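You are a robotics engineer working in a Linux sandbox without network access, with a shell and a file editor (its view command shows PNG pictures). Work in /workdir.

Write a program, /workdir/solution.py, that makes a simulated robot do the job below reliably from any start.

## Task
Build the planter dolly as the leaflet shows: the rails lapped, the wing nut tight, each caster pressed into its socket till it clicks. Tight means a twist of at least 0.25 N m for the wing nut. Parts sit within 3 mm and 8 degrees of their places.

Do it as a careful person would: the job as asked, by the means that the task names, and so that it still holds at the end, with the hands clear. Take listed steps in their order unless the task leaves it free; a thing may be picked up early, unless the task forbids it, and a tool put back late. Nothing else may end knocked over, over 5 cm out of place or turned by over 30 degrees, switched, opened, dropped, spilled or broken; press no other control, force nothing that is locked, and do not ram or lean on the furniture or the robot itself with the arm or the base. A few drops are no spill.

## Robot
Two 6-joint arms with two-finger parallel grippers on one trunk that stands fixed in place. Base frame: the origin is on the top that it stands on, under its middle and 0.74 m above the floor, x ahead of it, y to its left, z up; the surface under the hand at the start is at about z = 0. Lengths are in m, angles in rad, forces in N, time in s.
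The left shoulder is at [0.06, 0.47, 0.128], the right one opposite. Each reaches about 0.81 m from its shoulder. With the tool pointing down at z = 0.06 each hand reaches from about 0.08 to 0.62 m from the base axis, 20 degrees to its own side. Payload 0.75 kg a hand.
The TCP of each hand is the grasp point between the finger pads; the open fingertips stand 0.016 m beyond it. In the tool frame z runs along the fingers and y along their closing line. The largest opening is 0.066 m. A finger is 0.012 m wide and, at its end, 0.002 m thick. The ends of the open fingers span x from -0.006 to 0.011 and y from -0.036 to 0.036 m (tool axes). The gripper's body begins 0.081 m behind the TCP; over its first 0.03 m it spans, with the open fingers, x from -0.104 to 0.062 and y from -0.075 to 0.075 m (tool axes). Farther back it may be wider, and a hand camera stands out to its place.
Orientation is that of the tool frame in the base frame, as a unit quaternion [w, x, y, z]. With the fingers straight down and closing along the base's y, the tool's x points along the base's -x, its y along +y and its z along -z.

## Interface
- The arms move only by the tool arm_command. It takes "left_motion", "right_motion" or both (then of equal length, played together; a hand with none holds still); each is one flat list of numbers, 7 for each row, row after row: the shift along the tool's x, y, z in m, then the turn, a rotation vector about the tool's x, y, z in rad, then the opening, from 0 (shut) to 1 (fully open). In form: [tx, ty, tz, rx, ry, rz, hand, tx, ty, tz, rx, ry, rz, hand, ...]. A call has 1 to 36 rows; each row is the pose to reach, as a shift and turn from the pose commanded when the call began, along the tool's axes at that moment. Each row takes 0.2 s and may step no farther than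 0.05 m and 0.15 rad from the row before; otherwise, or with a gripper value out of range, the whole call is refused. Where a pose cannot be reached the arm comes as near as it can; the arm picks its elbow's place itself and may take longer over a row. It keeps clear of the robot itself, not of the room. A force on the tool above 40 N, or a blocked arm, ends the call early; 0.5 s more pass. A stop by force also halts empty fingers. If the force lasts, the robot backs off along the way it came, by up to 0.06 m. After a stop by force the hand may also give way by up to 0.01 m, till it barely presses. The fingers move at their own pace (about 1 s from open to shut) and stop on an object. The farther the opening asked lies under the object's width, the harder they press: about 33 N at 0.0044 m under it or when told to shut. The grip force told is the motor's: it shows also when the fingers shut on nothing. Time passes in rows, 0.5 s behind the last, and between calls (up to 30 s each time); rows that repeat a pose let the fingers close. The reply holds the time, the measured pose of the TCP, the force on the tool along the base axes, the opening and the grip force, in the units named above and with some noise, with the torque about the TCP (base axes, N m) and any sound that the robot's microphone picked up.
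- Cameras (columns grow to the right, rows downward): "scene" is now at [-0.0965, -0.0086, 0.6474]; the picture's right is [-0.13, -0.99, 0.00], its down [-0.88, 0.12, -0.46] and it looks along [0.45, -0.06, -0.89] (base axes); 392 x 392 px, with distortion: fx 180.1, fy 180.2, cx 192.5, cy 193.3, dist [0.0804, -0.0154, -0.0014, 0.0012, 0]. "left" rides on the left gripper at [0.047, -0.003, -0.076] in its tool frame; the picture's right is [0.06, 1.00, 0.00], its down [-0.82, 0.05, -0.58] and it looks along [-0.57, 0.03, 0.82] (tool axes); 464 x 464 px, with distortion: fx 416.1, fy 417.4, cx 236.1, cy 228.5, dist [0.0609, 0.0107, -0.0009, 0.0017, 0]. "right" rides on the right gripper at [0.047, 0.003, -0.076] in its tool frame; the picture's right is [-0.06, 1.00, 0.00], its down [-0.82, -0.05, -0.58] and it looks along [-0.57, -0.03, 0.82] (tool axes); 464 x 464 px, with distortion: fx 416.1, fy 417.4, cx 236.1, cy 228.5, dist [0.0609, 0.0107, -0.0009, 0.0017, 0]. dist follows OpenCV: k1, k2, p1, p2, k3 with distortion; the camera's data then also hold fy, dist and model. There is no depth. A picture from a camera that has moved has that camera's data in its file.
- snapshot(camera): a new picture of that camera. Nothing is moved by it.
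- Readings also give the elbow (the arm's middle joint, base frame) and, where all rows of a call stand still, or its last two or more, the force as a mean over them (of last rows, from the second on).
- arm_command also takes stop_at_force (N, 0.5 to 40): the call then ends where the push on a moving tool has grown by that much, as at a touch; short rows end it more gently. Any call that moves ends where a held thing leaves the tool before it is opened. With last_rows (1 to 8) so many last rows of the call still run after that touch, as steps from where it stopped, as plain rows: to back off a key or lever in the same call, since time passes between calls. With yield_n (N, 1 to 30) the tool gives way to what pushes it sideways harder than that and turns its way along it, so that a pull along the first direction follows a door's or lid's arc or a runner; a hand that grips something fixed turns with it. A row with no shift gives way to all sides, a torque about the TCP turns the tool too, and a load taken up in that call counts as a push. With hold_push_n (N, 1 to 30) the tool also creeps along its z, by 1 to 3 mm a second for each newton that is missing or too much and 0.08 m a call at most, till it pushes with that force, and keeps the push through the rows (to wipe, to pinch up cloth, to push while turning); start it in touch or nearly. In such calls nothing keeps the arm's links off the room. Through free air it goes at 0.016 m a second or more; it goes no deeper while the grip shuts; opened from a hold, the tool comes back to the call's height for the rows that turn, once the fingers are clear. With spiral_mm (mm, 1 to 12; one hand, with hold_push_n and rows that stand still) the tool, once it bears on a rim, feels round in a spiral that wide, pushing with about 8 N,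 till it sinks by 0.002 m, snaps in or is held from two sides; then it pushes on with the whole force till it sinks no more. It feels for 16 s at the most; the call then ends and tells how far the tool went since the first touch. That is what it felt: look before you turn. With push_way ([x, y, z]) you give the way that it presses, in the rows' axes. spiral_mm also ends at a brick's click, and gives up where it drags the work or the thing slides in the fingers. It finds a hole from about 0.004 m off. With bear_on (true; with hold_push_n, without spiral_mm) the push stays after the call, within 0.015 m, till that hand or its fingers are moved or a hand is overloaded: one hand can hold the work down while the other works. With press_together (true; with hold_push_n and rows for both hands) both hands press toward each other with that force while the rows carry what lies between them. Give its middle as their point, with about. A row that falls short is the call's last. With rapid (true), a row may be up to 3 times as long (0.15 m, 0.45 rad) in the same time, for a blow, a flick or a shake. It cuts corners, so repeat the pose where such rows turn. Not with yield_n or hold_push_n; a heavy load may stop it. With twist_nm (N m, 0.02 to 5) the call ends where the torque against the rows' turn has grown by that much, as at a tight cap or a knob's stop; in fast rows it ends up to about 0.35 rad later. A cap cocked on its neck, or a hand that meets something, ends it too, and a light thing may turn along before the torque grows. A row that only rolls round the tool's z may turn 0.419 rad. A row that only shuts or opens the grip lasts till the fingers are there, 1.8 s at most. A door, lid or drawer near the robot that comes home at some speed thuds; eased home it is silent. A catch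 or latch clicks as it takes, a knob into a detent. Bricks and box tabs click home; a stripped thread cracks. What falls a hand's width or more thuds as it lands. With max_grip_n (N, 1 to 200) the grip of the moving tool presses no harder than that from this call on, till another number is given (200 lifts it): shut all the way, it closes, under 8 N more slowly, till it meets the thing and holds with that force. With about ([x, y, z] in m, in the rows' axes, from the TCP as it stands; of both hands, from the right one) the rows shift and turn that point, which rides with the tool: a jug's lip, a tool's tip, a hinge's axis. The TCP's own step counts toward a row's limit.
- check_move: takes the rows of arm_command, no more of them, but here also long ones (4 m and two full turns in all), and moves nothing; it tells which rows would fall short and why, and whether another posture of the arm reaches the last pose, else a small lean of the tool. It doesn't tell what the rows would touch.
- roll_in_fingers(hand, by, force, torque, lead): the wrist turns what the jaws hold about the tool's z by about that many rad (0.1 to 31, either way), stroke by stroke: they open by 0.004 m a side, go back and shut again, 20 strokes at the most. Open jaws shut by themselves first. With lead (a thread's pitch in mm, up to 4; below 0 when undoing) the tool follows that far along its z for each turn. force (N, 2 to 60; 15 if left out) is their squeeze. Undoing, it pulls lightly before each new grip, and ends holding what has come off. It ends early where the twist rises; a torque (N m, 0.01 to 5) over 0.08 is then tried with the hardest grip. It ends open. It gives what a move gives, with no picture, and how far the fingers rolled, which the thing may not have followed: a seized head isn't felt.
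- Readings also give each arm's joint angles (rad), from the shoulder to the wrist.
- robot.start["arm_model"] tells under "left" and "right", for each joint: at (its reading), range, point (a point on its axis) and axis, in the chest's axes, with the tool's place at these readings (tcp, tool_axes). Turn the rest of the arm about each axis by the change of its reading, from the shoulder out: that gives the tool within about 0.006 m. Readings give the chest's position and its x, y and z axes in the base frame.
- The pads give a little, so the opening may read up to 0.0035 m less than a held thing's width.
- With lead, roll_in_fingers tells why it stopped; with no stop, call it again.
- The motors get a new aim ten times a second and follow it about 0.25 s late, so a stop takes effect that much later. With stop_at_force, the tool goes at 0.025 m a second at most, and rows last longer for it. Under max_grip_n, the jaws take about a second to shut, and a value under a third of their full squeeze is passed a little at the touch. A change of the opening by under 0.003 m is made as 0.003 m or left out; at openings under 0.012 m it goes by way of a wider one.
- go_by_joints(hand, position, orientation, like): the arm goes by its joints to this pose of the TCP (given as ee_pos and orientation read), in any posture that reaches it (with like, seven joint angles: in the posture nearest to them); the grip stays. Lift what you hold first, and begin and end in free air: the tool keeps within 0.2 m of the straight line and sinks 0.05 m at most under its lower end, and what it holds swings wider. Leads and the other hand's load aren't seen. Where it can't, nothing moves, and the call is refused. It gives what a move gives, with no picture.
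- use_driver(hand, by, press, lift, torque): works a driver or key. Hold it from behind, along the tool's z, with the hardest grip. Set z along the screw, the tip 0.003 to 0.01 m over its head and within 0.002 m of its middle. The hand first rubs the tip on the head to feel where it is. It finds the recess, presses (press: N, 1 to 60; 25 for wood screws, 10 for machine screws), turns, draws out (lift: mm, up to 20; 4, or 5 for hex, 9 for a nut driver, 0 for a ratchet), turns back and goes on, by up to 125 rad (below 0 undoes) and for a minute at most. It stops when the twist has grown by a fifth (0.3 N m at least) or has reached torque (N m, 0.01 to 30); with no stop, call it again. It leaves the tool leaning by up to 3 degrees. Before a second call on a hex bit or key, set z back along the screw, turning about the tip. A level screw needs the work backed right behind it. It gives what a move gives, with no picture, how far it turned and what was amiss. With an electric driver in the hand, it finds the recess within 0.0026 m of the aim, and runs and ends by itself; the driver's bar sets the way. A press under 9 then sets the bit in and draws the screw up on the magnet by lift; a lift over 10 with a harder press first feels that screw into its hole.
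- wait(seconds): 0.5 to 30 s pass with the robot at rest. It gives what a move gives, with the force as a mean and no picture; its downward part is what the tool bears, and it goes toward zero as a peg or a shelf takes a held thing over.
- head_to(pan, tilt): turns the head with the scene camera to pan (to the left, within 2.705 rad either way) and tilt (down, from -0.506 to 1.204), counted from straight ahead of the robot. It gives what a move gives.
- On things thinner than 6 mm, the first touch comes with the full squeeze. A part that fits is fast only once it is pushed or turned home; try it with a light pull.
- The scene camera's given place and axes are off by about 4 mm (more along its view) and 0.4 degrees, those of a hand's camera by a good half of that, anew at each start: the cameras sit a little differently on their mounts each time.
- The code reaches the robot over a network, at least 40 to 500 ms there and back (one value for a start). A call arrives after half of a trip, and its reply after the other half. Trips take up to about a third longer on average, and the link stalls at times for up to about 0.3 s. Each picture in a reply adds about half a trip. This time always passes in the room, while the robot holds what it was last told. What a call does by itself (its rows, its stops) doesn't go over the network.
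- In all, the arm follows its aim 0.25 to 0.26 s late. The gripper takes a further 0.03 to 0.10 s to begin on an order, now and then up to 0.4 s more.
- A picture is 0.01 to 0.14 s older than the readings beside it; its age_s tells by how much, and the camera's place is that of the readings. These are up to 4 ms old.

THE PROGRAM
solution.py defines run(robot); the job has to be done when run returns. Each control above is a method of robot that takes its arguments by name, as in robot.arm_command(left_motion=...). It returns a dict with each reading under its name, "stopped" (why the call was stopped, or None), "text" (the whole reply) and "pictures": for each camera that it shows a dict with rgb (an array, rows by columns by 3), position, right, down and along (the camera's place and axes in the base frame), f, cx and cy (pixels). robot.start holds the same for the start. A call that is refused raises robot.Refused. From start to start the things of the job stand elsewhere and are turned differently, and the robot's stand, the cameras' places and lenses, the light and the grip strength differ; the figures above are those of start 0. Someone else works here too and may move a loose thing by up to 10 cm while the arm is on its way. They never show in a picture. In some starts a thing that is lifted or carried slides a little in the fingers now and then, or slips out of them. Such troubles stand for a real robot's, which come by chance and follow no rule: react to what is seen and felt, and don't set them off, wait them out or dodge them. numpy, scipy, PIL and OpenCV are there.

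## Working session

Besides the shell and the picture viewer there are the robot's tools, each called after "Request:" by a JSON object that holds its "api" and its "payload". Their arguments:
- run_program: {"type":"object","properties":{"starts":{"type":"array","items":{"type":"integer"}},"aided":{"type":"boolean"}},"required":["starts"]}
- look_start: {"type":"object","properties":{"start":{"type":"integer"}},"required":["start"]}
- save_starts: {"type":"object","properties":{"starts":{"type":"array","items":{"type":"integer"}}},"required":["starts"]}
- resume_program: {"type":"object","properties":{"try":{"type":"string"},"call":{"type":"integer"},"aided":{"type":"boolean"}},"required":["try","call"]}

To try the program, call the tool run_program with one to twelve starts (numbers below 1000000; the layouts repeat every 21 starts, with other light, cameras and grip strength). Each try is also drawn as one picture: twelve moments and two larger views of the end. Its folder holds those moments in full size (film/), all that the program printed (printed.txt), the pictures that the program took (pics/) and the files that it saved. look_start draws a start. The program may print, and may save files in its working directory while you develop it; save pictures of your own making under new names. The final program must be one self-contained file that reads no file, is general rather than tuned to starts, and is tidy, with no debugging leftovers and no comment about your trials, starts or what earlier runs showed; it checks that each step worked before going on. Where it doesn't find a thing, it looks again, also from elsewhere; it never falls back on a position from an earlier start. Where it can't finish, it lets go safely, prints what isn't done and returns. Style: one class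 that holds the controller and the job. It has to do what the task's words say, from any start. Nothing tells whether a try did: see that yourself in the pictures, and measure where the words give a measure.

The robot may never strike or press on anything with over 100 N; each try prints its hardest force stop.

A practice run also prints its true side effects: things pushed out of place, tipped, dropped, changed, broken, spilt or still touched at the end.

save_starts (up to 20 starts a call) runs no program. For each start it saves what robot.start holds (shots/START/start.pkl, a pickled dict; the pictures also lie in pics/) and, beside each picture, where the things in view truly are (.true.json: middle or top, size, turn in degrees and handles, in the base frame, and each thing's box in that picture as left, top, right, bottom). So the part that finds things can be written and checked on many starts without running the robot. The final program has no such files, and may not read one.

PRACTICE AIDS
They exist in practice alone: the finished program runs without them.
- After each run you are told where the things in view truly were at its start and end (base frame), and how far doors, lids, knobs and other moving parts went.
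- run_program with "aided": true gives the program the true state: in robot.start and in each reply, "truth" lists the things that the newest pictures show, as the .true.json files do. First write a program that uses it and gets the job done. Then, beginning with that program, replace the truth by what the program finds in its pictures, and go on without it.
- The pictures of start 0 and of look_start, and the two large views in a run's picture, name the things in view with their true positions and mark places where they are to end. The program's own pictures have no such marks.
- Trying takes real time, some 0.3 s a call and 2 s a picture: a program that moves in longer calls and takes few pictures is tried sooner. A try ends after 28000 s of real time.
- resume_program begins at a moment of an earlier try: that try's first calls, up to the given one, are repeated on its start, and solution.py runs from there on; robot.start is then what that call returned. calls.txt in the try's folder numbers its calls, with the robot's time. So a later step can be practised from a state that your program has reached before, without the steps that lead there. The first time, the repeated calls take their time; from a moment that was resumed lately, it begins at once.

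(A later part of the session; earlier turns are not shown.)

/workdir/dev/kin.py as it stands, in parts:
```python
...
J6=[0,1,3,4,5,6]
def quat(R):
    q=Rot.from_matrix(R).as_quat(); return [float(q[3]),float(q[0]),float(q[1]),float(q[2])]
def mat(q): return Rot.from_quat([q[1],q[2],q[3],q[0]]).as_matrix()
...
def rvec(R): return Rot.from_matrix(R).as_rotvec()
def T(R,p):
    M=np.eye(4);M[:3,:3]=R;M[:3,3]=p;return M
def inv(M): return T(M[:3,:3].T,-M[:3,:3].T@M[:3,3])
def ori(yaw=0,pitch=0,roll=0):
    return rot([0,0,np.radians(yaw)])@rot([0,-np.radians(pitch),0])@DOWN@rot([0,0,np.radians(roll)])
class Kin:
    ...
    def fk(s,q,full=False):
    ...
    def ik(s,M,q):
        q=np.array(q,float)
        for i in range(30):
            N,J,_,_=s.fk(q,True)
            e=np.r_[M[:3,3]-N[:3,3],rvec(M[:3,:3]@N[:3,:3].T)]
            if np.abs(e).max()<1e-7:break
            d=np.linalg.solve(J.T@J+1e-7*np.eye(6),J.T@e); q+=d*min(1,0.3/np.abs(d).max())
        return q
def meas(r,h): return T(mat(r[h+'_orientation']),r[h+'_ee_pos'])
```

Request:
{"api": "run_program", "payload": {"starts": [0,1,2,3]}}

```text
start 0: the program ran to its end; ended at 263 s after 256 calls; force stops 0; side effects: none; picture: runs/005_start0/film.png
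truly, at the start (base frame, m): bolt rail middle [0.341, -0.106, 0.02], turned 89.0 degrees; cross rail middle [0.108, 0.145, 0.013], turned -89.0 degrees; caster socket middle [0.491, 0.0, 0.016], turned -178.0 degrees; caster socket middle [0.212, 0.246, 0.016], turned 173.0 degrees; caster socket middle [0.377, 0.341, 0.016], turned -5.0 degrees; caster socket middle [0.29, 0.005, 0.016], turned -105.0 degrees; wing nut middle [0.145, -0.063, 0.009], turned 42.0 degrees; stem caster middle [0.445, -0.238, 0.013], turned 138.0 degrees; stem caster middle [0.255, -0.09, 0.013], turned -168.0 degrees; stem caster middle [0.402, -0.243, 0.013], turned -20.0 degrees; stem caster middle [0.401, -0.59, 0.013], turned 159.0 degrees; socket block middle [0.28, 0.125, 0.013], turned -90.0 degrees; caster block middle [0.337, -0.4, 0.018], turned -67.0 degrees; caster block middle [0.215, -0.415, 0.018], turned -90.0 degrees; leaflet middle [0.648, -0.276, 0.133], turned -85.0 degrees
truly, at the end (base frame, m): bolt rail middle [0.341, -0.106, 0.02], turned 89.0 degrees; cross rail middle [0.108, 0.145, 0.013], turned -89.0 degrees; caster socket middle [0.491, 0.0, 0.016], turned -178.0 degrees; caster socket middle [0.212, 0.246, 0.016], turned 173.0 degrees; caster socket middle [0.377, 0.341, 0.016], turned -5.0 degrees; caster socket middle [0.29, 0.005, 0.016], turned -105.0 degrees; wing nut middle [0.145, -0.063, 0.009], turned 42.0 degrees; stem caster middle [0.445, -0.238, 0.013], turned 138.0 degrees; stem caster middle [0.255, -0.09, 0.013], turned -168.0 degrees; stem caster middle [0.402, -0.243, 0.013], turned -20.0 degrees; stem caster middle [0.401, -0.59, 0.013], turned 159.0 degrees; caster block middle [0.337, -0.4, 0.018], turned -67.0 degrees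; caster block middle [0.215, -0.415, 0.018], turned -90.0 degrees; leaflet middle [0.648, -0.276, 0.133], turned -85.0 degrees; socket block middle [0.28, 0.125, 0.013], turned -90.0 degrees

start 1: the program ran to its end; ended at 253 s after 256 calls; force stops 0; side effects: none; picture: runs/005_start1/film.png
truly, at the start (base frame, m): bolt rail middle [0.344, -0.16, 0.02], turned 4.0 degrees; cross rail middle [0.207, 0.09, 0.013], turned -87.0 degrees; caster socket middle [0.117, 0.043, 0.016], turned -108.0 degrees; caster socket middle [0.415, 0.235, 0.016], turned 32.0 degrees; caster socket middle [0.29, -0.055, 0.016], turned 174.0 degrees; caster socket middle [0.326, -0.222, 0.016], turned -10.0 degrees; wing nut middle [0.094, -0.204, 0.009], turned 131.0 degrees; stem caster middle [0.32, -0.588, 0.013], turned -62.0 degrees; stem caster middle [0.507, -0.375, 0.013], turned -33.0 degrees; stem caster middle [0.301, -0.269, 0.013], turned 83.0 degrees; stem caster middle [0.531, -0.485, 0.013], turned -65.0 degrees; caster block middle [0.32, -0.455, 0.018], turned -90.0 degrees; caster block middle [0.215, -0.415, 0.018], turned -90.0 degrees
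truly, at the end (base frame, m): bolt rail middle [0.344, -0.16, 0.02], turned 4.0 degrees; cross rail middle [0.207, 0.09, 0.013], turned -87.0 degrees; caster socket middle [0.117, 0.043, 0.016], turned -108.0 degrees; caster socket middle [0.415, 0.235, 0.016], turned 32.0 degrees; caster socket middle [0.29, -0.055, 0.016], turned 174.0 degrees; caster socket middle [0.326, -0.222, 0.016], turned -10.0 degrees; wing nut middle [0.094, -0.204, 0.009], turned 131.0 degrees; stem caster middle [0.32, -0.588, 0.013], turned -62.0 degrees; stem caster middle [0.507, -0.375, 0.013], turned -33.0 degrees; stem caster middle [0.301, -0.269, 0.013], turned 83.0 degrees; stem caster middle [0.531, -0.485, 0.013], turned -65.0 degrees; caster block middle [0.32, -0.455, 0.018], turned -90.0 degrees; caster block middle [0.215, -0.415, 0.018], turned -90.0 degrees; socket block middle [0.28, 0.125, 0.013], turned -90.0 degrees

start 2: the program ran to its end; ended at 265 s after 256 calls; force stops 0; side effects: none; picture: runs/005_start2/film.png
truly, at the start (base frame, m): bolt rail middle [0.416, 0.019, 0.02], turned 23.0 degrees; cross rail middle [0.401, 0.486, 0.013], turned -75.0 degrees; caster socket middle [0.197, 0.238, 0.016], turned -117.0 degrees; caster socket middle [0.157, 0.363, 0.016], turned -11.0 degrees; caster socket middle [0.283, 0.237, 0.016], turned 76.0 degrees; caster socket middle [0.089, 0.189, 0.016], turned 137.0 degrees; wing nut middle [0.313, 0.156, 0.009], turned 125.0 degrees; stem caster middle [0.153, 0.092, 0.013], turned -79.0 degrees; stem caster middle [0.43, -0.297, 0.013], turned -39.0 degrees; stem caster middle [0.244, -0.283, 0.013], turned 112.0 degrees; stem caster middle [0.102, -0.066, 0.013], turned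 37.0 degrees; caster block middle [0.32, -0.155, 0.018], turned -90.0 degrees; caster block middle [0.215, -0.115, 0.018], turned -90.0 degrees; socket block middle [0.28, 0.425, 0.013], turned -90.0 degrees; leaflet middle [0.691, 0.077, 0.133], turned -93.0 degrees
truly, at the end (base frame, m): bolt rail middle [0.416, 0.019, 0.02], turned 23.0 degrees; cross rail middle [0.401, 0.486, 0.013], turned -75.0 degrees; caster socket middle [0.197, 0.238, 0.016], turned -117.0 degrees; caster socket middle [0.157, 0.363, 0.016], turned -11.0 degrees; caster socket middle [0.283, 0.237, 0.016], turned 76.0 degrees; caster socket middle [0.089, 0.189, 0.016], turned 137.0 degrees; wing nut middle [0.313, 0.156, 0.009], turned 125.0 degrees; stem caster middle [0.153, 0.092, 0.013], turned -79.0 degrees; stem caster middle [0.43, -0.297, 0.013], turned -39.0 degrees; stem caster middle [0.244, -0.283, 0.013], turned 112.0 degrees; stem caster middle [0.102, -0.066, 0.013], turned 37.0 degrees; socket block middle [0.28, 0.425, 0.013], turned -90.0 degrees; caster block middle [0.32, -0.155, 0.018], turned -90.0 degrees

start 3: the program ran to its end; ended at 257 s after 256 calls; force stops 0; side effects: none; picture: runs/005_start3/film.png
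truly, at the start (base frame, m): bolt rail middle [0.409, -0.06, 0.02], turned 94.0 degrees; cross rail middle [0.438, 0.341, 0.013], turned -63.0 degrees; caster socket middle [0.238, 0.112, 0.016], turned -60.0 degrees; caster socket middle [0.179, 0.005, 0.016], turned 16.0 degrees; caster socket middle [0.2, 0.346, 0.016], turned 47.0 degrees; caster socket middle [0.495, 0.081, 0.016], turned -178.0 degrees; wing nut middle [0.094, 0.211, 0.009], turned 108.0 degrees; stem caster middle [0.232, -0.332, 0.013], turned 143.0 degrees; stem caster middle [0.158, -0.34, 0.013], turned -120.0 degrees; stem caster middle [0.271, -0.047, 0.013], turned -61.0 degrees; stem caster middle [0.319, -0.365, 0.013], turned 56.0 degrees; caster block middle [0.32, -0.255, 0.018], turned -90.0 degrees; caster block middle [0.215, -0.215, 0.018], turned -90.0 degrees; socket block middle [0.28, 0.325, 0.013], turned -90.0 degrees; leaflet middle [0.669, -0.086, 0.133], turned -92.0 degrees
truly, at the end (base frame, m): bolt rail middle [0.409, -0.06, 0.02], turned 94.0 degrees; cross rail middle [0.438, 0.341, 0.013], turned -63.0 degrees; caster socket middle [0.238, 0.112, 0.016], turned -60.0 degrees; caster socket middle [0.179, 0.005, 0.016], turned 16.0 degrees; caster socket middle [0.2, 0.346, 0.016], turned 47.0 degrees; caster socket middle [0.495, 0.081, 0.016], turned -178.0 degrees; wing nut middle [0.094, 0.211, 0.009], turned 108.0 degrees; stem caster middle [0.232, -0.332, 0.013], turned 143.0 degrees; stem caster middle [0.158, -0.34, 0.013], turned -120.0 degrees; stem caster middle [0.271, -0.047, 0.013], turned -61.0 degrees; stem caster middle [0.319, -0.365, 0.013], turned 56.0 degrees; socket block middle [0.28, 0.325, 0.013], turned -90.0 degrees; caster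 block middle [0.32, -0.255, 0.018], turned -90.0 degrees; caster block middle [0.215, -0.215, 0.018], turned -90.0 degrees
```

```bash
ls /workdir/runs
```

```text
002_start1
003_start0
004_start0
005_start0
005_start1
005_start2
005_start3
```

```bash
cd /workdir; python3 -c "import matplotlib; print(matplotlib.__version__)"; cat > dev/an1.py <<'E'
import sys; sys.path.insert(0,'/workdir/dev')
from kin import *
import pickle
np.set_printoptions(precision=1,suppress=True,linewidth=170)
def grav(K,q):
    M,J,P,X=K.fk(q,True)
    pts=[(P[2],2),(P[4],4),(M[:3,3],6),(P[4]+0.1*(-M[:3,0])+0*M[:3,2],6)]
    z=np.array([0,0,1.])
    def tq(p,n): 
        t=np.cross(X,p-P)@z; t[n:]=0; return t
    w=tq(P[4],4)
    return np.array([tq(P[2],2),w,tq(M[:3,3],6)-w,tq(P[4]-0.1*M[:3,0],6)-w]).T
for s in range(4):
    st,log=pickle.load(open(f'runs/005_start{s}/log.pkl','rb'))
    for h in('right','left'):
        K=Kin(st,h); rows=[]; prev=None
        for hh,it,tag,qc,r in log:
            if hh!=h: continue
            qr=np.array(r[h+'_joint angles'])[J6]; q=K.ik(meas(r,h),qr)
            M,J,_,_=K.fk(q,True); tau=J.T@np.r_[r[h+'_contact_force'],r[h+'_moment']]
            rows.append((it,tag,qc,q,qr,tau,grav(K,q)))
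        print(s,h,'ik-read mrad',np.std([x[3]-x[4] for x in rows],0)*1000,np.mean([x[3]-x[4] for x in rows],0)*1000)
        if s==0 and h=='right':
            for i in range(1,28): print(rows[i][1],(rows[i][2]-rows[i-1][2])*1000,(rows[i][2]-rows[i][3])*1000,rows[i][5])
        for j in range(6):
            A=[];b=[];tt=[]
            for i,x in enumerate(rows):
                if x[1] in(0,1,2,3):
                    sg=np.sign(x[2]-rows[i-1][2])[j]
                    g=x[6][j]
                    A.append([1,sg,*g]);b.append((x[2]-x[3])[j]*1000);tt.append(x[5][j]*sg)
            A=np.array(A);b=np.array(b)
            c=np.linalg.lstsq(A,b,rcond=1e-3)[0]
            print('  j',j,c,'res %.1f'%np.std(A@c-b),'tau %.2f +- %.2f'%(np.mean(tt),np.std(tt)))
E
python3 dev/an1.py
```

```text
0 right ik-read mrad [0.8 0.9 1.1 1.1 1.2 1.2] [ 0.1  0.3  0.1  0.2 -0.4  0.3]
0 [-70.  70. -70. -70.  70.  70.] [-2.8 -9.2 -3.  -2.4  2.   7.9] [0.2 0.5 2.8 0.4 1.7 0. ]
1 [ 70. -70.  70.  70. -70. -70.] [  8.1 -44.2   7.4   2.   -9.4   1.9] [ 0.4 -0.1 -2.7  0.1 -1.8  0. ]
2 [ 6. -6.  6.  6. -6. -6.] [  4.8 -40.3  -0.3   4.5  -1.5  -4.3] [-0.1 -0.3 -3.  -0.2 -1.9 -0. ]
3 [ 6. -6.  6.  6. -6. -6.] [  6.2 -41.1   2.4   0.9  -4.4   1.2] [-0.1 -0.2 -3.1 -0.1 -2.1  0. ]
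4 [0. 0. 0. 0. 0. 0.] [  5.7 -40.8   2.    0.9  -4.3   0.8] [-0.2 -0.1 -2.7 -0.2 -1.9  0. ]
5 [ -6.   6. -20. -20.  10.  20.] [ -0.6 -35.2 -15.8  -3.1   4.2   7.7] [-0.2  1.8  0.9 -0.  -0.3 -0. ]
6 [ -6.   6. -20. -20.  10.  20.] [ -5.2 -26.1 -21.5  -2.4   8.2   3.7] [ 0.4  1.7  1.4  0.3 -0.  -0. ]
7 [ -6.   6. -20. -20.  10.  20.] [ -5.7 -21.9 -18.4  -2.    2.2   4. ] [-0.2  1.3  1.7  0.1  0.4 -0. ]
go [ -42.  -849.1  821.  -227.4 -414.2 1409.7] [ -4.  -18.8  -0.1  -1.3  -4.2  -4. ] [ 0.3 -0.3 -2.6 -0.2 -1.3  0. ]
0 [-70. -70.  70. -70. -70. -70.] [-16.8 -18.3   2.6   4.2 -15.2 -14.6] [ 0.6 -0.2 -2.3 -0.  -1.2  0. ]
1 [ 70.  70. -70.  70.  70.  70.] [ -2.    5.1 -14.6   5.1  -2.5  -1.6] [-0.6  0.4  2.1 -0.1  1.  -0. ]
2 [ 6.  6. -6.  6.  6.  6.] [  0.3   2.4 -11.   -2.6   0.6   7.1] [-0.   0.6  2.4  0.3  0.9 -0. ]
3 [ 6.  6. -6.  6.  6.  6.] [  1.9   1.8 -15.3   3.7   6.7  -3.9] [-0.4  0.7  2.5  0.1  1.1 -0. ]
4 [0. 0. 0. 0. 0. 0.] [  1.2   1.7 -14.6   3.9   5.8  -4.6] [-0.4  0.1  1.4 -0.1  0.7  0. ]
5 [ -6.  -6.  20. -20. -10. -20.] [-0.1 -4.4  2.8 -9.1 -3.7  2.2] [ 0.1 -0.6 -1.5 -0.1 -0.4  0.1]
6 [ -6.  -6.  20. -20. -10. -20.] [-1.4 -9.2 -0.  -4.6 -1.9  0.8] [ 0.2 -0.5 -1.7 -0.1 -0.6  0. ]
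7 [ -6.  -6.  20. -20. -10. -20.] [ -1.6 -14.2   3.  -10.1  -5.1   2.5] [ 0.3 -0.3 -1.7 -0.  -0.7  0. ]
go [-745.   398.3 -505.1  292.   378.9  601.7] [ -3.5   4.9 -18.1   0.5   7.8   5.8] [-0.1  0.9  2.5 -0.   0.9 -0. ]
0 [ 70.  70. -70.  70. -70.  70.] [  4.9   8.1 -18.9   3.1  -6.9   4.6] [-0.5  0.6  2.3 -0.3  1.4 -0. ]
1 [-70. -70.  70. -70.  70. -70.] [ -6.1 -25.4  -0.9  -2.7   2.9  -6.9] [ 0.3 -0.3 -2.4  0.1 -1.6  0. ]
2 [-6. -6.  6. -6.  6. -6.] [ -3.1 -22.3  -5.5  -3.2   3.2  -4.5] [-0.   0.  -2.4 -0.1 -1.7  0. ]
3 [-6. -6.  6. -6.  6. -6.] [ -3.6 -24.9  -2.3  -3.3   1.2  -3.4] [ 0.4  0.5 -1.7  0.2 -1.6  0. ]
4 [0. 0. 0. 0. 0. 0.] [ -3.1 -24.4  -2.8  -3.4   1.3  -2.9] [ 0.3  0.3 -1.4  0.2 -1.3  0. ]
5 [  6.   6. -20.  20. -10.  20.] [  1.8 -18.2 -11.    1.6  -8.5   5.5] [0.1 1.1 1.7 0.1 0.6 0. ]
6 [  6.   6. -20.  20. -10.  20.] [ -4.  -12.5  -7.8   7.2 -10.2  -5.7] [-0.3  1.   1.9 -0.2  0.8  0. ]
7 [  6.   6. -20.  20. -10.  20.] [ -1.1  -7.5 -12.8   6.5  -4.8   0.1] [-0.6  0.9  2.2 -0.4  1.1 -0.1]
go [-171.4  354.4 -421.1   19.7  558.2 -969.6] [ -2.3  -2.  -11.9   1.1   4.2  -8.2] [0.4 0.6 2.4 0.2 1.  0. ]
  j 0 [-0.8  4.1  0.   0.   0.   0. ] res 3.1 tau -0.28 +- 0.32
  j 1 [  47.8   16.2 -149.8  215.6   22.9  -50.3] res 3.7 tau -0.52 +- 0.87
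  j 2 [-13.2   6.3  -0.  -42.4  21.8  74.6] res 4.4 tau -1.63 +- 0.97
  j 3 [ 0.5  2.9 -0.   0.  30.7 -1.6] res 2.6 tau -0.02 +- 0.22
  j 4 [-0.9  4.  -0.   0.  22.2  0.5] res 3.9 tau -0.29 +- 1.17
  j 5 [  -1.2    1.8    0.     0.     0.  -144.7] res 3.5 tau -0.01 +- 0.03
0 left ik-read mrad [0.8 0.9 1.1 1.2 1.2 1.3] [-0.3  0.1  0.2  0.1 -0.1 -0.2]
  j 0 [0.4 3.1 0.  0.  0.  0. ] res 3.3 tau -0.29 +- 0.51
  j 1 [ 5.3 17.6 12.3 56.8 -8.3 14.7] res 3.6 tau -0.26 +- 0.86
  j 2 [ -37.1    8.6    0.  -118.7   34.4   45.8] res 4.7 tau -2.22 +- 0.83
  j 3 [ 0.5  3.7 -0.   0.  47.  13.3] res 3.0 tau -0.09 +- 0.21
  j 4 [ -2.    4.5   0.    0.   -3.5 -20.7] res 4.3 tau -0.08 +- 1.60
  j 5 [ -0.5   3.5  -0.    0.    0.  -87.2] res 4.8 tau -0.03 +- 0.03
1 right ik-read mrad [0.9 0.9 1.  1.1 1.  1.3] [ 0.   0.5 -0.  -0.  -0.6  0. ]
  j 0 [-0.3  3.5  0.   0.   0.   0. ] res 2.0 tau -0.21 +- 0.34
  j 1 [ 19.9  15.2 -55.9 112.6  18.    2.9] res 3.3 tau -0.48 +- 0.83
  j 2 [-13.8   6.4   0.  -25.6  15.4  -4.3] res 2.9 tau -1.70 +- 0.80
  j 3 [ 0.4  2.9  0.   0.  33.2  7.4] res 2.5 tau -0.01 +- 0.21
  j 4 [-0.   4.1 -0.   0.   7.2  1.5] res 3.0 tau -0.28 +- 1.12
  j 5 [ -0.6   3.1   0.    0.    0.1 -74.6] res 3.4 tau -0.02 +- 0.03
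1 left ik-read mrad [0.8 0.9 1.1 1.3 1.1 1.3] [-0.2  0.1  0.2 -0.1 -0.2 -0.2]
  j 0 [-0.1  3.1  0.   0.   0.   0. ] res 1.7 tau -0.28 +- 0.52
  j 1 [ -53.7   17.7  222.8 -153.3   10.8   46.8] res 2.9 tau -0.19 +- 0.85
  j 2 [ 26.8   8.3   0.  124.6   0.4 -42.6] res 2.4 tau -2.21 +- 0.89
  j 3 [ 0.1  3.3  0.  -0.  36.2 13.3] res 2.8 tau -0.11 +- 0.19
  j 4 [ 0.   5.8 -0.   0.   6.  -1.2] res 3.0 tau -0.09 +- 1.60
  j 5 [  0.1   2.5  -0.    0.    0.  -23.9] res 3.0 tau -0.03 +- 0.02
2 right ik-read mrad [0.9 0.9 1.  1.2 1.2 1.4] [-0.1  0.1  0.1  0.  -0.1 -0. ]
  j 0 [-0.5  2.9  0.   0.   0.   0. ] res 2.6 tau -0.24 +- 0.39
  j 1 [ 0.6 16.6 18.2 42.4 29.2 20.6] res 2.9 tau -0.57 +- 0.87
  j 2 [ 91.5   6.    0.  335.1  15.5 -28.6] res 3.1 tau -1.77 +- 0.82
  j 3 [ 0.2  3.5 -0.   0.  49.3 -0.3] res 3.0 tau -0.01 +- 0.24
  j 4 [ 0.4  4.5  0.   0.  12.7 20.9] res 3.3 tau -0.37 +- 1.18
  j 5 [-0.6  3.5  0.   0.   0.  19.7] res 4.2 tau -0.02 +- 0.03
2 left ik-read mrad [0.8 0.9 1.  1.2 1.  1.2] [ 0.2  0.  -0.2  0.1 -0.1  0.3]
  j 0 [0.1 3.3 0.  0.  0.  0. ] res 1.6 tau -0.32 +- 0.60
  j 1 [ -9.7  18.2  88.9 -11.4  20.2  67.4] res 3.5 tau -0.08 +- 0.97
  j 2 [-18.    9.9   0.  -25.5  -5.2 -29. ] res 3.5 tau -2.54 +- 0.96
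  j 3 [-0.   2.9  0.   0.  30.5  4.7] res 2.5 tau -0.10 +- 0.21
  j 4 [ 1.5  4.3 -0.   0.  24.   2.8] res 3.2 tau -0.09 +- 1.74
  j 5 [ 1.2  4.2  0.   0.   0.  67.9] res 3.2 tau -0.03 +- 0.02
3 right ik-read mrad [0.9 0.8 1.  1.1 1.1 1.3] [ 0.3 -0.1  0.3 -0.2 -0.4  0.5]
  j 0 [-0.2  3.4  0.   0.   0.   0. ] res 2.5 tau -0.27 +- 0.37
  j 1 [ 12.3  16.1 -23.   81.6  32.6  32.8] res 3.5 tau -0.57 +- 0.86
  j 2 [-12.6   7.1  -0.  -18.9   7.6 -13.1] res 2.8 tau -1.71 +- 0.92
  j 3 [ 0.1  3.1  0.   0.  25.7 11.7] res 2.9 tau -0.02 +- 0.23
  j 4 [-0.5  4.7 -0.   0.   7.8 -2.6] res 3.4 tau -0.35 +- 1.19
  j 5 [  -0.8    2.7    0.     0.    -0.1 -159.3] res 3.7 tau -0.01 +- 0.03
3 left ik-read mrad [0.8 0.9 1.  1.1 1.2 1.3] [ 0.1 -0.2  0.5  0.1 -0.4  0.1]
  j 0 [-0.4  3.7  0.   0.   0.   0. ] res 2.2 tau -0.27 +- 0.54
  j 1 [-31.1  18.5 150.  -76.5  24.4  58.9] res 3.1 tau -0.14 +- 1.11
  j 2 [ -4.2   8.7  -0.   12.6 -16.2 -41.5] res 2.9 tau -2.76 +- 0.80
  j 3 [ 0.5  2.8 -0.  -0.  45.6  9.9] res 2.3 tau -0.09 +- 0.25
  j 4 [ 1.5  4.9 -0.   0.  38.  38.5] res 2.8 tau -0.00 +- 1.79
  j 5 [ 0.5  3.9  0.   0.   0.1 43.6] res 3.8 tau -0.03 +- 0.03Traceback (most recent call last):
  File "<string>", line 1, in <module>
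    import matplotlib; print(matplotlib.__version__)
    ^^^^^^^^^^^^^^^^^
ModuleNotFoundError: No module named 'matplotlib'
```

```bash
cd /workdir; cat > solution.py <<'E'
import sys; sys.path.insert(0,'/workdir/dev')
from kin import *
np.set_printoptions(precision=1,suppress=True,linewidth=170,floatmode='fixed',sign=' ')
def run(robot):
    robot.go_by_joints(hand='left',position=[0.3,0.5,0.25],orientation=quat(ori()))
    h='right'
    K=Kin(robot.start,h)
    C=T(ori(20,0,0),[0.3,-0.05,0.12])
    r=robot.go_by_joints(hand=h,position=C[:3,3].tolist(),orientation=quat(C[:3,:3]))
    S=dict(C=C,qc=K.ik(C,np.array(r[h+'_joint angles'])[J6])); q0=S['qc'].copy()
    def mv(dq,n=1,hold=0):
        rows=[]
        for i in list(range(n))+[n-1]*hold:
            D=inv(S['C'])@K.fk(S['qc']+dq*(i+1)/n); rows+=[*D[:3,3],*rvec(D[:3,:3]),1]
        r=robot.arm_command(**{h+'_motion':[float(x) for x in rows]})
        S['qc']=S['qc']+dq;S['C']=K.fk(S['qc'])
        q=K.ik(meas(r,h),S['qc'])
        print('%.1f'%((S['qc']-q0)[0]*1000),(q-q0)*1000,np.round(np.array(r[h+'_ee_pos'])*1000,1))
    one=np.ones(6)
    mv(one*0.05,3)
    for i in range(16): mv(one*0.001)
    print('back');mv(-one*0.06,3);mv(one*0.044,3)
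    for i in range(8): mv(one*0.002)
    print('back');mv(-one*0.06,3);mv(one*0.044,6,3)
    for i in range(8): mv(one*0.002,4,3)
    print('repeat')
    for i in range(4): mv(-one*0.06,3);mv(one*0.06,6,1)
E
```

```text
(no output)
```

Request:
{"api": "run_program", "payload": {"starts": [1]}}

```text
start 1: the program ran to its end; ended at 57 s after 47 calls; force stops 0; side effects: none; picture: runs/006_start1/film.png
truly, at the start (base frame, m): bolt rail middle [0.344, -0.16, 0.02], turned 4.0 degrees; cross rail middle [0.207, 0.09, 0.013], turned -87.0 degrees; caster socket middle [0.117, 0.043, 0.016], turned -108.0 degrees; caster socket middle [0.415, 0.235, 0.016], turned 32.0 degrees; caster socket middle [0.29, -0.055, 0.016], turned 174.0 degrees; caster socket middle [0.326, -0.222, 0.016], turned -10.0 degrees; wing nut middle [0.094, -0.204, 0.009], turned 131.0 degrees; stem caster middle [0.32, -0.588, 0.013], turned -62.0 degrees; stem caster middle [0.507, -0.375, 0.013], turned -33.0 degrees; stem caster middle [0.301, -0.269, 0.013], turned 83.0 degrees; stem caster middle [0.531, -0.485, 0.013], turned -65.0 degrees; caster block middle [0.32, -0.455, 0.018], turned -90.0 degrees; caster block middle [0.215, -0.415, 0.018], turned -90.0 degrees
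truly, at the end (base frame, m): bolt rail middle [0.344, -0.16, 0.02], turned 4.0 degrees; cross rail middle [0.207, 0.09, 0.013], turned -87.0 degrees; caster socket middle [0.117, 0.043, 0.016], turned -108.0 degrees; caster socket middle [0.415, 0.235, 0.016], turned 32.0 degrees; caster socket middle [0.29, -0.055, 0.016], turned 174.0 degrees; caster socket middle [0.326, -0.222, 0.016], turned -10.0 degrees; wing nut middle [0.094, -0.204, 0.009], turned 131.0 degrees; stem caster middle [0.32, -0.588, 0.013], turned -62.0 degrees; stem caster middle [0.301, -0.269, 0.013], turned 83.0 degrees; stem caster middle [0.531, -0.485, 0.013], turned -65.0 degrees; socket block middle [0.28, 0.125, 0.013], turned -90.0 degrees; caster block middle [0.215, -0.415, 0.018], turned -90.0 degrees; leaflet middle [0.634, -0.063, 0.133], turned -94.0 degrees; caster block middle [0.32, -0.455, 0.018], turned -90.0 degrees
50.1  54.0] [256.3 -58.0  76.2]
56.0 [ 53.7  61.7  60.6  52.2  50.6  55.4] [255.3 -58.1  75.5]
57.0 [ 55.6  66.1  60.9  52.6  55.9  56.9] [253.8 -58.9  73.6]
58.0 [ 57.6  67.1  60.4  51.7  56.9  59.0] [253.1 -58.7  73.3]
59.0 [ 57.6  66.1  62.8  59.2  55.9  59.5] [251.6 -58.4  73.2]
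60.0 [ 58.2  66.9  61.9  58.1  57.5  60.3] [251.5 -58.5  73.1]
61.0 [ 59.4  72.6  61.0  58.2  62.5  59.6] [250.5 -59.2  70.9]
62.0 [ 60.7  72.4  61.7  58.4  62.0  60.7] [249.9 -59.0  70.8]
63.0 [ 62.4  72.8  62.3  57.6  62.5  62.7] [249.2 -59.0  70.5]
64.0 [ 63.2  71.9  65.3  57.7  60.4  63.2] [248.7 -59.2  70.1]
65.0 [ 63.1  73.5  70.0  63.6  63.4  63.5] [246.8 -60.5  68.4]
66.0 [ 63.1  73.6  70.2  63.7  63.1  63.5] [246.8 -60.5  68.3]
back
6.0 [ 10.7  51.6  14.9   7.0  13.9  12.3] [290.5 -53.6  91.1]
50.0 [ 46.2  54.6  49.9  49.8  43.0  45.0] [261.0 -55.5  81.2]
52.0 [ 50.8  60.4  53.2  49.1  52.6  51.4] [257.8 -57.4  78.0]
54.0 [ 50.8  61.2  59.7  51.1  49.3  50.7] [256.9 -58.3  75.9]
56.0 [ 54.4  65.6  60.1  53.4  55.6  53.6] [254.3 -58.8  74.0]
58.0 [ 54.2  66.0  60.7  54.9  55.9  53.1] [254.0 -58.9  73.7]
60.0 [ 58.7  67.0  64.2  53.8  57.1  57.6] [251.8 -59.3  72.4]
62.0 [ 59.3  72.3  64.4  60.0  63.7  56.7] [249.7 -60.1  70.3]
64.0 [ 60.7  71.8  66.2  60.3  62.3  57.9] [249.0 -60.0  70.0]
66.0 [ 64.2  76.0  68.7  60.9  62.5  63.1] [247.0 -60.2  67.5]
back
6.0 [ 11.0  55.7  14.2   5.6  12.0   9.0] [290.8 -53.3  89.3]
50.0 [ 47.5  56.9  51.1  47.7  45.6  42.4] [260.4 -56.3  79.9]
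52.0 [ 49.8  58.1  54.8  50.2  44.7  46.0] [258.6 -56.4  78.4]
54.0 [ 51.8  58.0  62.2  54.9  42.3  54.8] [256.2 -57.0  76.5]
56.0 [ 53.6  63.7  60.6  55.4  50.9  54.5] [254.7 -58.0  74.6]
58.0 [ 56.7  64.5  64.9  54.0  51.9  57.5] [253.0 -58.8  73.2]
60.0 [ 57.4  69.1  65.4  55.8  57.8  57.9] [251.7 -59.9  71.2]
62.0 [ 59.1  69.6  66.0  63.5  57.0  60.0] [249.6 -58.9  70.9]
64.0 [ 60.7  71.6  69.3  62.3  60.6  61.4] [248.4 -60.3  69.3]
66.0 [ 63.4  72.5  70.0  63.3  61.7  63.9] [246.9 -60.1  68.8]
repeat
6.0 [  8.9  50.4  21.9   9.6   7.7   8.0] [290.5 -54.3  89.6]
66.0 [ 62.4  70.7  70.9  63.6  58.1  60.7] [247.5 -59.8  69.2]
6.0 [  8.3  53.3  15.7   7.9   9.9   5.8] [291.6 -53.6  90.0]
66.0 [ 64.0  73.3  66.9  59.1  58.8  59.4] [248.0 -59.1  69.0]
6.0 [  7.7  49.3  24.2   8.0   5.4   7.2] [291.2 -54.8  89.5]
66.0 [ 62.1  76.8  67.6  63.7  62.6  64.4] [247.5 -60.1  67.5]
6.0 [  7.6  53.3  16.3  10.0  13.4  10.6] [291.1 -54.3  89.9]
66.0 [ 63.3  73.7  67.9  63.8  58.1  61.6] [247.4 -59.0  68.6]
```

```bash
cd /workdir; cat runs/006_start1/printed.txt
```

```text
50.0 [ 47.8  54.2  45.8  46.3  49.3  51.4] [260.9 -55.6  82.6]
51.0 [ 49.3  55.5  51.4  45.0  51.3  52.8] [259.6 -57.2  80.6]
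52.0 [ 48.8  61.4  53.3  52.3  54.0  52.8] [257.9 -57.8  77.6]
53.0 [ 48.9  61.1  54.4  52.3  53.1  52.8] [257.8 -57.9  77.4]
54.0 [ 49.3  60.7  57.8  53.8  51.4  50.8] [257.1 -58.2  76.7]
55.0 [ 52.1  60.8  59.2  51.5  50.1  54.0] [256.3 -58.0  76.2]
56.0 [ 53.7  61.7  60.6  52.2  50.6  55.4] [255.3 -58.1  75.5]
57.0 [ 55.6  66.1  60.9  52.6  55.9  56.9] [253.8 -58.9  73.6]
58.0 [ 57.6  67.1  60.4  51.7  56.9  59.0] [253.1 -58.7  73.3]
59.0 [ 57.6  66.1  62.8  59.2  55.9  59.5] [251.6 -58.4  73.2]
60.0 [ 58.2  66.9  61.9  58.1  57.5  60.3] [251.5 -58.5  73.1]
61.0 [ 59.4  72.6  61.0  58.2  62.5  59.6] [250.5 -59.2  70.9]
62.0 [ 60.7  72.4  61.7  58.4  62.0  60.7] [249.9 -59.0  70.8]
63.0 [ 62.4  72.8  62.3  57.6  62.5  62.7] [249.2 -59.0  70.5]
64.0 [ 63.2  71.9  65.3  57.7  60.4  63.2] [248.7 -59.2  70.1]
65.0 [ 63.1  73.5  70.0  63.6  63.4  63.5] [246.8 -60.5  68.4]
66.0 [ 63.1  73.6  70.2  63.7  63.1  63.5] [246.8 -60.5  68.3]
back
6.0 [ 10.7  51.6  14.9   7.0  13.9  12.3] [290.5 -53.6  91.1]
50.0 [ 46.2  54.6  49.9  49.8  43.0  45.0] [261.0 -55.5  81.2]
52.0 [ 50.8  60.4  53.2  49.1  52.6  51.4] [257.8 -57.4  78.0]
54.0 [ 50.8  61.2  59.7  51.1  49.3  50.7] [256.9 -58.3  75.9]
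56.0 [ 54.4  65.6  60.1  53.4  55.6  53.6] [254.3 -58.8  74.0]
58.0 [ 54.2  66.0  60.7  54.9  55.9  53.1] [254.0 -58.9  73.7]
60.0 [ 58.7  67.0  64.2  53.8  57.1  57.6] [251.8 -59.3  72.4]
62.0 [ 59.3  72.3  64.4  60.0  63.7  56.7] [249.7 -60.1  70.3]
64.0 [ 60.7  71.8  66.2  60.3  62.3  57.9] [249.0 -60.0  70.0]
66.0 [ 64.2  76.0  68.7  60.9  62.5  63.1] [247.0 -60.2  67.5]
back
6.0 [ 11.0  55.7  14.2   5.6  12.0   9.0] [290.8 -53.3  89.3]
50.0 [ 47.5  56.9  51.1  47.7  45.6  42.4] [260.4 -56.3  79.9]
52.0 [ 49.8  58.1  54.8  50.2  44.7  46.0] [258.6 -56.4  78.4]
54.0 [ 51.8  58.0  62.2  54.9  42.3  54.8] [256.2 -57.0  76.5]
56.0 [ 53.6  63.7  60.6  55.4  50.9  54.5] [254.7 -58.0  74.6]
58.0 [ 56.7  64.5  64.9  54.0  51.9  57.5] [253.0 -58.8  73.2]
60.0 [ 57.4  69.1  65.4  55.8  57.8  57.9] [251.7 -59.9  71.2]
62.0 [ 59.1  69.6  66.0  63.5  57.0  60.0] [249.6 -58.9  70.9]
64.0 [ 60.7  71.6  69.3  62.3  60.6  61.4] [248.4 -60.3  69.3]
66.0 [ 63.4  72.5  70.0  63.3  61.7  63.9] [246.9 -60.1  68.8]
repeat
6.0 [  8.9  50.4  21.9   9.6   7.7   8.0] [290.5 -54.3  89.6]
66.0 [ 62.4  70.7  70.9  63.6  58.1  60.7] [247.5 -59.8  69.2]
6.0 [  8.3  53.3  15.7   7.9   9.9   5.8] [291.6 -53.6  90.0]
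66.0 [ 64.0  73.3  66.9  59.1  58.8  59.4] [248.0 -59.1  69.0]
6.0 [  7.7  49.3  24.2   8.0   5.4   7.2] [291.2 -54.8  89.5]
66.0 [ 62.1  76.8  67.6  63.7  62.6  64.4] [247.5 -60.1  67.5]
6.0 [  7.6  53.3  16.3  10.0  13.4  10.6] [291.1 -54.3  89.9]
66.0 [ 63.3  73.7  67.9  63.8  58.1  61.6] [247.4 -59.0  68.6]
```

```bash
cd /workdir; cat > dev/an2.py <<'E'
exec(open('/workdir/dev/an1.py').read().split('for s in range(4)')[0])
for j in range(6):
  for h in('right','left'):
    A=[];b=[]
    for s in range(4):
        st,log=pickle.load(open(f'runs/005_start{s}/log.pkl','rb')); K=Kin(st,h); prev=None
        for hh,it,tag,qc,r in log:
            if hh!=h: continue
            q=K.ik(meas(r,h),np.array(r[h+'_joint angles'])[J6])
            if tag in(0,1,2,3):
                M,J,P,X=K.fk(q,True)
                lev=lambda p:np.cross(X[j],p-P[j])[2]
                A.append([np.sign(qc-prev)[j],lev(P[2])*(j<2),lev(P[4])*(j<3),lev(M[:3,3])]);b.append((qc-q)[j]*1000)
            prev=qc
    A=np.array(A);b=np.array(b);c=np.linalg.lstsq(A,b,rcond=1e-3)[0];print(j,h,c,np.std(A@c-b).round(1))
E
python3 dev/an2.py
cat > dev/mot.py <<'E'
import math, pickle
import numpy as np, cv2
from scipy.spatial.transform import Rotation
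from kin import rot, rvec, T, inv, quat, mat, ori, J6
def rx(a): c,s=math.cos(a),math.sin(a); return np.array([[1,0,0],[0,c,-s],[0,s,c]])
def ry(a): c,s=math.cos(a),math.sin(a); return np.array([[c,0,s],[0,1,0],[-s,0,c]])
def rz(a): c,s=math.cos(a),math.sin(a); return np.array([[c,-s,0],[s,c,0],[0,0,1]])
SH={'left':np.array([0.06,0.47,0.128]),'right':np.array([0.06,-0.47,0.128])}
SG={'left':np.array([-1,1,1,-1,1,-1]),'right':np.ones(6)}
UP=np.array([0.05955,0,0.3]);L2=0.3;L3=0.1997
LO=np.array([-3.05,-1.81,0.035,-3.05,-1.83,-3.05]);HI=np.array([3.05,1.22,3.1,3.05,2.19,3.05])
def fk(h,q,full=False):
    R0=rz(q[0]);R1=R0@ry(q[1]);R2=R1@ry(q[2]);R3=R2@rz(q[3]);R4=R3@ry(q[4]);R=R4@rz(q[5])
    e=SH[h]+R1@UP;w=e+R2[:,2]*L2;M=T(R,w+R[:,2]*L3)
    if not full: return M
    return M,np.array([SH[h],SH[h],e,w,w,w]),np.array([R0[:,2],R0[:,1],R0[:,1],R2[:,2],R3[:,1],R[:,2]])
def ik(h,M,near=None):
    w=M[:3,3]-M[:3,2]*L3-SH[h];r=math.hypot(w[0],w[1]);d=math.hypot(r,w[2]);L1=np.linalg.norm(UP);b=math.atan2(UP[0],UP[2])
    c=(d*d-L1*L1-L2*L2)/(2*L1*L2)
    if abs(c)>=1: return None
    el=math.acos(c);q0=math.atan2(w[1],w[0]);q1=math.atan2(r,w[2])-math.atan2(L2*math.sin(el),L1+L2*c)-b;q2=el+b
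    W=(rz(q0)@ry(q1+q2)).T@M[:3,:3]
    q=np.array([q0,q1,q2,math.atan2(W[1,2],W[0,2]),math.acos(min(1,W[2,2])),math.atan2(W[2,1],-W[2,0])])
    if near is not None:
        alt=q+[0,0,0,math.pi,-2*q[4],math.pi]
        cands=[near+(x-near+math.pi)%(2*math.pi)-math.pi for x in (q,alt)]
        q=min(cands,key=lambda x:np.abs(x-near).sum())
    return q
FR=np.array([3.3,17,7.5,3.2,4.5,3.2])/1000
def sag(h,q):
    M,P,X=fk(h,q,True);lev=np.cross(X,M[:3,3]-P)[:,2];lw=np.cross(X,P[4]-P)[:,2]
    return lev*np.array([0,.02,.012,.037,.015,0])+lw*np.array([0,.018,.008,0,0,0])
class Mot:
    def __init__(s,robot):
        s.robot=robot;s.q={};s.fr={h:np.zeros(6) for h in SH};s.op={h:1.0 for h in SH};s.log=[];s.take(robot.start)
    def take(s,r):
        s.r=r
        for h in SH:
            s.q[h]=ik(h,s.pose(h),np.array(r[h+'_joint angles'])[J6]*SG[h])
        return r
    def pose(s,h): return T(mat(s.r[h+'_orientation']),s.r[h+'_ee_pos'])
    def cmdq(s,h): return s.q[h]+sag(h,s.q[h])+s.fr[h]
    def play(s,h,qs,op=None,**kw):
        q0=s.q[h];c0=s.cmdq(h);C=inv(fk(h,c0));rows=[]
        if op is not None: s.op[h]=op
        for q in qs:
            D=C@fk(h,q);rows+=[*D[:3,3],*rvec(D[:3,:3]),s.op[h]]
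        r=s.take(s.robot.arm_command(**{h+'_motion':[float(x) for x in rows]},**kw))
        s.fr[h]=np.clip(qs[-1]-s.q[h]-sag(h,s.q[h]),-FR,FR)
        if r['stopped']: print('stopped',r['stopped']); s.fr[h]*=0
        return r
    def goq(s,h,q,step=0.03,op=None,**kw):
        d=q-s.q[h];c0=s.cmdq(h);c1=q+sag(h,q)+np.where(np.abs(d)>0.0015,FR*np.sign(d),0)
        n=1
        while True:
            Ms=[fk(h,c0+(c1-c0)*i/n) for i in range(n+1)]
            if all(np.linalg.norm(a[:3,3]-b[:3,3])<step and np.linalg.norm(rvec(a[:3,:3].T@b[:3,:3]))<0.14 for a,b in zip(Ms,Ms[1:])):break
            n+=1
        qs=[c0+(c1-c0)*(i+1)/n for i in range(n)]
        for i in range(0,n,36): r=s.play(h,qs[i:i+36],op,**kw)
        return r
    def go(s,h,M,tol=None,**kw):
        q=ik(h,M,s.q[h]);r=s.goq(h,q,**kw)
        if tol:
            for i in range(6):
                e=np.linalg.norm(s.pose(h)[:3,3]-M[:3,3])
                if e<tol:break
                r=s.goq(h,q)
        return r
    def jump(s,h,M):
        q=ik(h,M)
        if q is None or (q<LO).any() or (q>HI).any() or q[4]<0.15: return None
        like=np.insert(q*SG[h],2,0);q0=s.q[h]
        try: r=s.take(s.robot.go_by_joints(hand=h,position=M[:3,3].tolist(),orientation=quat(M[:3,:3]),like=like.tolist()))
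        except s.robot.Refused as e: print(e);return None
        s.fr[h]=np.clip(q-s.q[h]-sag(h,s.q[h]),-FR,FR)
        return r
    def snap(s,c,tag=''):
        r=s.robot.snapshot(camera=c);p=r['pictures'][c]
        s.log.append(dict(cam=c,tag=tag,pic=p,q={h:s.q[h].copy() for h in SH},fr={h:s.fr[h].copy() for h in SH},r={k:v for k,v in s.r.items() if k not in('pictures','text')}))
        return p
    def save(s):
        pickle.dump((s.robot.start,s.log),open('log.pkl','wb'))
E
cat > solution.py <<'E'
import sys; sys.path.insert(0,'/workdir/dev')
from mot import *
def run(robot):
    m=Mot(robot)
    tr=robot.start['truth']
    for h in SH: print(np.round(fk(h,np.array(robot.start['arm_model'][h]['at'])[J6]*SG[h])-m.pose(h),4))
    m.jump('left',T(ori(),[0.3,0.5,0.25]))
    h='right'
    def view(p,yaw,camtilt,d,tag,roll=0):
        R=ori(yaw,camtilt-35,roll); along=R@np.array([-.57,0,.82]); cam=np.array(p)-along*d
        M=T(R,cam-R@np.array([0.047,0,-0.076]))
        up=M.copy();up[2,3]=max(0.16,M[2,3])
        if ik(h,M) is None: print('no',tag);return
        if m.jump(h,up) is None: print('no',tag);return
        m.go(h,M,tol=0.001); print(tag,np.round((m.pose(h)-M)[:3,3]*1000,1),m.r['time_s'])
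        m.go(h,M) if 0 else None
        m.take(robot.wait(seconds=0.5)); m.snap(h,tag)
        m.go(h,up)
    for yaw in (0,90,180,-90):
        view([0.255,-0.09,0.013],yaw+12,5,0.14,'caster')
        view([0.255,-0.09,0.013],yaw+12,55,0.18,'caster')
        view([0.145,-0.063,0.009],yaw+42,5,0.13,'nut')
        view([0.145,-0.063,0.009],yaw+42,60,0.16,'nut')
    for ct in (5,30,60):
        view([0.29,0.005,0.02],60,ct,0.16,'socket')
        view([0.341,-0.106,0.026],0,ct,0.16,'bolt')
        view([0.341,-0.226,0.026],0,ct,0.16,'hole')
    m.jump(h,T(ori(),[0.3,-0.5,0.25]))
    h='left'
    for ct in (5,30,60):
        view([0.108,0.145,0.026],0,ct,0.15,'cross')
        view([0.108,0.265,0.026],0,ct,0.15,'crosshole')
    view([0.108,0.145,0.026],0,10,0.42,'crossall')
    # fingers
    m.jump('left',T(ori(),[0.3,0.4,0.08]))
    for op in (1,.75,.5,.3,.15,0,1):
        m.play('left',[m.cmdq('left')]*5,op);m.snap('left','fingers');print(op,m.r['left_width'])
    m.jump('right',T(ori(),[0.3,-0.3,0.2]))
    for op in (1,.75,.5,.3,.15,0,1):
        m.play('right',[m.cmdq('right')]*5,op);m.snap('right','fingers');print(op,m.r['right_width'])
    m.jump('left',T(ori(-90,45),[0.3,0.17,0.17]))
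    for yaw in (0,45,90,135,180):
        m.jump('right',T(ori(yaw),[0.3,-0.03,0.12]));m.snap('left','gripper')
    m.save()
E
```

```text
0 right [3.5 0.  0.  0. ] 2.6
0 left [3.3 0.  0.  0. ] 2.3
1 right [16.1 14.4 20.7 24.6] 3.6
1 left [17.9 17.1 45.5 -1.5] 3.6
2 right [ 6.5 -0.   5.3 14.2] 3.7
2 left [ 8.8  0.  15.8  6. ] 4.0
3 right [ 3.1  0.   0.  36.8] 2.8
3 left [ 3.   0.   0.  44.4] 2.8
4 right [ 4.4  0.   0.  15.2] 3.5
4 left [ 4.9  0.   0.  15.9] 3.7
5 right [ 2.8  0.   0.  -0. ] 3.9
5 left [ 3.5  0.   0.  -0. ] 3.9
```

Request:
{"api": "run_program", "payload": {"starts": [0], "aided": true}}

```text
start 0: the program ran to its end; ended at 309 s after 301 calls; force stops 0; side effects: none; picture: runs/007_start0/film.png
truly, at the start (base frame, m): bolt rail middle [0.341, -0.106, 0.02], turned 89.0 degrees; cross rail middle [0.108, 0.145, 0.013], turned -89.0 degrees; caster socket middle [0.491, 0.0, 0.016], turned -178.0 degrees; caster socket middle [0.212, 0.246, 0.016], turned 173.0 degrees; caster socket middle [0.377, 0.341, 0.016], turned -5.0 degrees; caster socket middle [0.29, 0.005, 0.016], turned -105.0 degrees; wing nut middle [0.145, -0.063, 0.009], turned 42.0 degrees; stem caster middle [0.445, -0.238, 0.013], turned 138.0 degrees; stem caster middle [0.255, -0.09, 0.013], turned -168.0 degrees; stem caster middle [0.402, -0.243, 0.013], turned -20.0 degrees; stem caster middle [0.401, -0.59, 0.013], turned 159.0 degrees; socket block middle [0.28, 0.125, 0.013], turned -90.0 degrees; caster block middle [0.337, -0.4, 0.018], turned -67.0 degrees; caster block middle [0.215, -0.415, 0.018], turned -90.0 degrees; leaflet middle [0.648, -0.276, 0.133], turned -85.0 degrees
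truly, at the end (base frame, m): bolt rail middle [0.341, -0.106, 0.02], turned 89.0 degrees; cross rail middle [0.108, 0.145, 0.013], turned -89.0 degrees; caster socket middle [0.212, 0.246, 0.016], turned 173.0 degrees; caster socket middle [0.377, 0.341, 0.016], turned -5.0 degrees; caster socket middle [0.29, 0.005, 0.016], turned -105.0 degrees; wing nut middle [0.145, -0.063, 0.009], turned 42.0 degrees; stem caster middle [0.445, -0.238, 0.013], turned 138.0 degrees; stem caster middle [0.255, -0.09, 0.013], turned -168.0 degrees; stem caster middle [0.402, -0.243, 0.013], turned -20.0 degrees; stem caster middle [0.401, -0.59, 0.013], turned 159.0 degrees; socket block middle [0.28, 0.125, 0.013], turned -90.0 degrees; caster block middle [0.337, -0.4, 0.018], turned -67.0 degrees; caster block middle [0.215, -0.415, 0.018], turned -90.0 degrees; leaflet middle [0.648, -0.276, 0.133], turned -85.0 degrees
[[ 0.      0.0002 -0.0011  0.0002]
 [ 0.0002 -0.      0.0001  0.    ]
 [ 0.0011  0.0001  0.     -0.0001]
 [ 0.      0.      0.      0.    ]]
[[ 0.     -0.0006 -0.0011 -0.0002]
 [-0.0005 -0.     -0.0011 -0.0001]
 [ 0.0011 -0.0011  0.      0.    ]
 [ 0.      0.      0.      0.    ]]
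caster [-0.7 -0.8 -0.5] 9.8
caster [ 0.2 -0.6 -1.3] 20.5
nut [ 0.2 -0.1  0.6] 27.8
nut [ 0.3 -0.5  0.1] 33.9
caster [ 0.  -0.6 -0.8] 45.1
caster [ 0.6 -0.3 -0.2] 50.9
nut [-0.1 -0.2  0.1] 56.8
nut [-0.2  0.5 -0.7] 65.5
caster [-0.2  1.4 -0.3] 76.8
caster [ 0.1  0.4 -0.6] 86.6
nut [-0.6  0.4  0.3] 95.9
nut [-0.3 -0.2 -0.6] 105.4
caster [-0.3  0.4 -0.5] 115.7
caster [-0.8 -1.   1.8] 126.7
nut [-0.7  0.6 -0.1] 136.0
nut [ 1.1  0.2 -0.5] 147.1
no socket
bolt [ 0.8 -0.1  0.2] 154.9
hole [-0.1  0.1 -0. ] 162.4
socket [ 0.3  0.1 -0.8] 169.8
bolt [0.3 0.5 0.2] 178.2
hole [ 0.4  0.8 -0. ] 185.7
socket [0.3 0.7 1.2] 195.9
bolt [ 0.8 -0.5 -0.3] 203.8
hole [-0.   0.3  0.3] 212.3
cross [ 0.1 -0.3  0.6] 222.9
crosshole [ 0.2  0.1 -0.6] 228.6
cross [ 0.4 -0.4  0.6] 236.0
crosshole [ 0.3 -0.1 -0.6] 245.3
cross [ 0.7  0.4 -0.2] 252.4
crosshole [ 0.2 -0.2 -0.2] 259.3
crossall [-0.4  0.   0.4] 264.7
1 0.066
0.75 0.05
0.5 0.0328
0.3 0.02
0.15 0.01
0 0.0
1 0.0656
1 0.066
0.75 0.05
0.5 0.0328
0.3 0.02
0.15 0.01
0 0.0
1 0.0656
```

```bash
cd /workdir; cat > dev/sheet.py <<'E'
import pickle,sys,numpy as np,cv2
def sheet(ims,out,cols=4,scale=1,labels=None):
    ims=[cv2.resize(np.ascontiguousarray(i),None,fx=scale,fy=scale,interpolation=cv2.INTER_CUBIC if scale>1 else cv2.INTER_AREA) for i in ims]
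    h=max(i.shape[0] for i in ims);w=max(i.shape[1] for i in ims);rows=-(-len(ims)//cols)
    W=np.zeros((rows*h,cols*w,3),np.uint8)
    for k,i in enumerate(ims):
        if labels: cv2.putText(i,str(labels[k]),(3,14),0,0.5,(255,255,0),1)
        W[k//cols*h:k//cols*h+i.shape[0],k%cols*w:k%cols*w+i.shape[1]]=i
    cv2.imwrite(out,W[:,:,::-1])
E
python3 - <<'E'
import sys; sys.path.insert(0,'/workdir/dev')
from sheet import *
st,log=pickle.load(open('runs/007_start0/log.pkl','rb'))
def S(tags,out,crop,cols,scale):
    idx=[i for i,l in enumerate(log) if l['tag'] in tags]
    sheet([log[i]['pic']['rgb'][crop] for i in idx],out,cols,scale,idx)
S(['caster'],'tmp/a.png',np.s_[70:400,70:400],4,1.15)
S(['nut'],'tmp/b.png',np.s_[130:330,130:330],4,1.8)
S(['gripper'],'tmp/c.png',np.s_[:,:],3,0.9)
E
```

```text
(no output)
```

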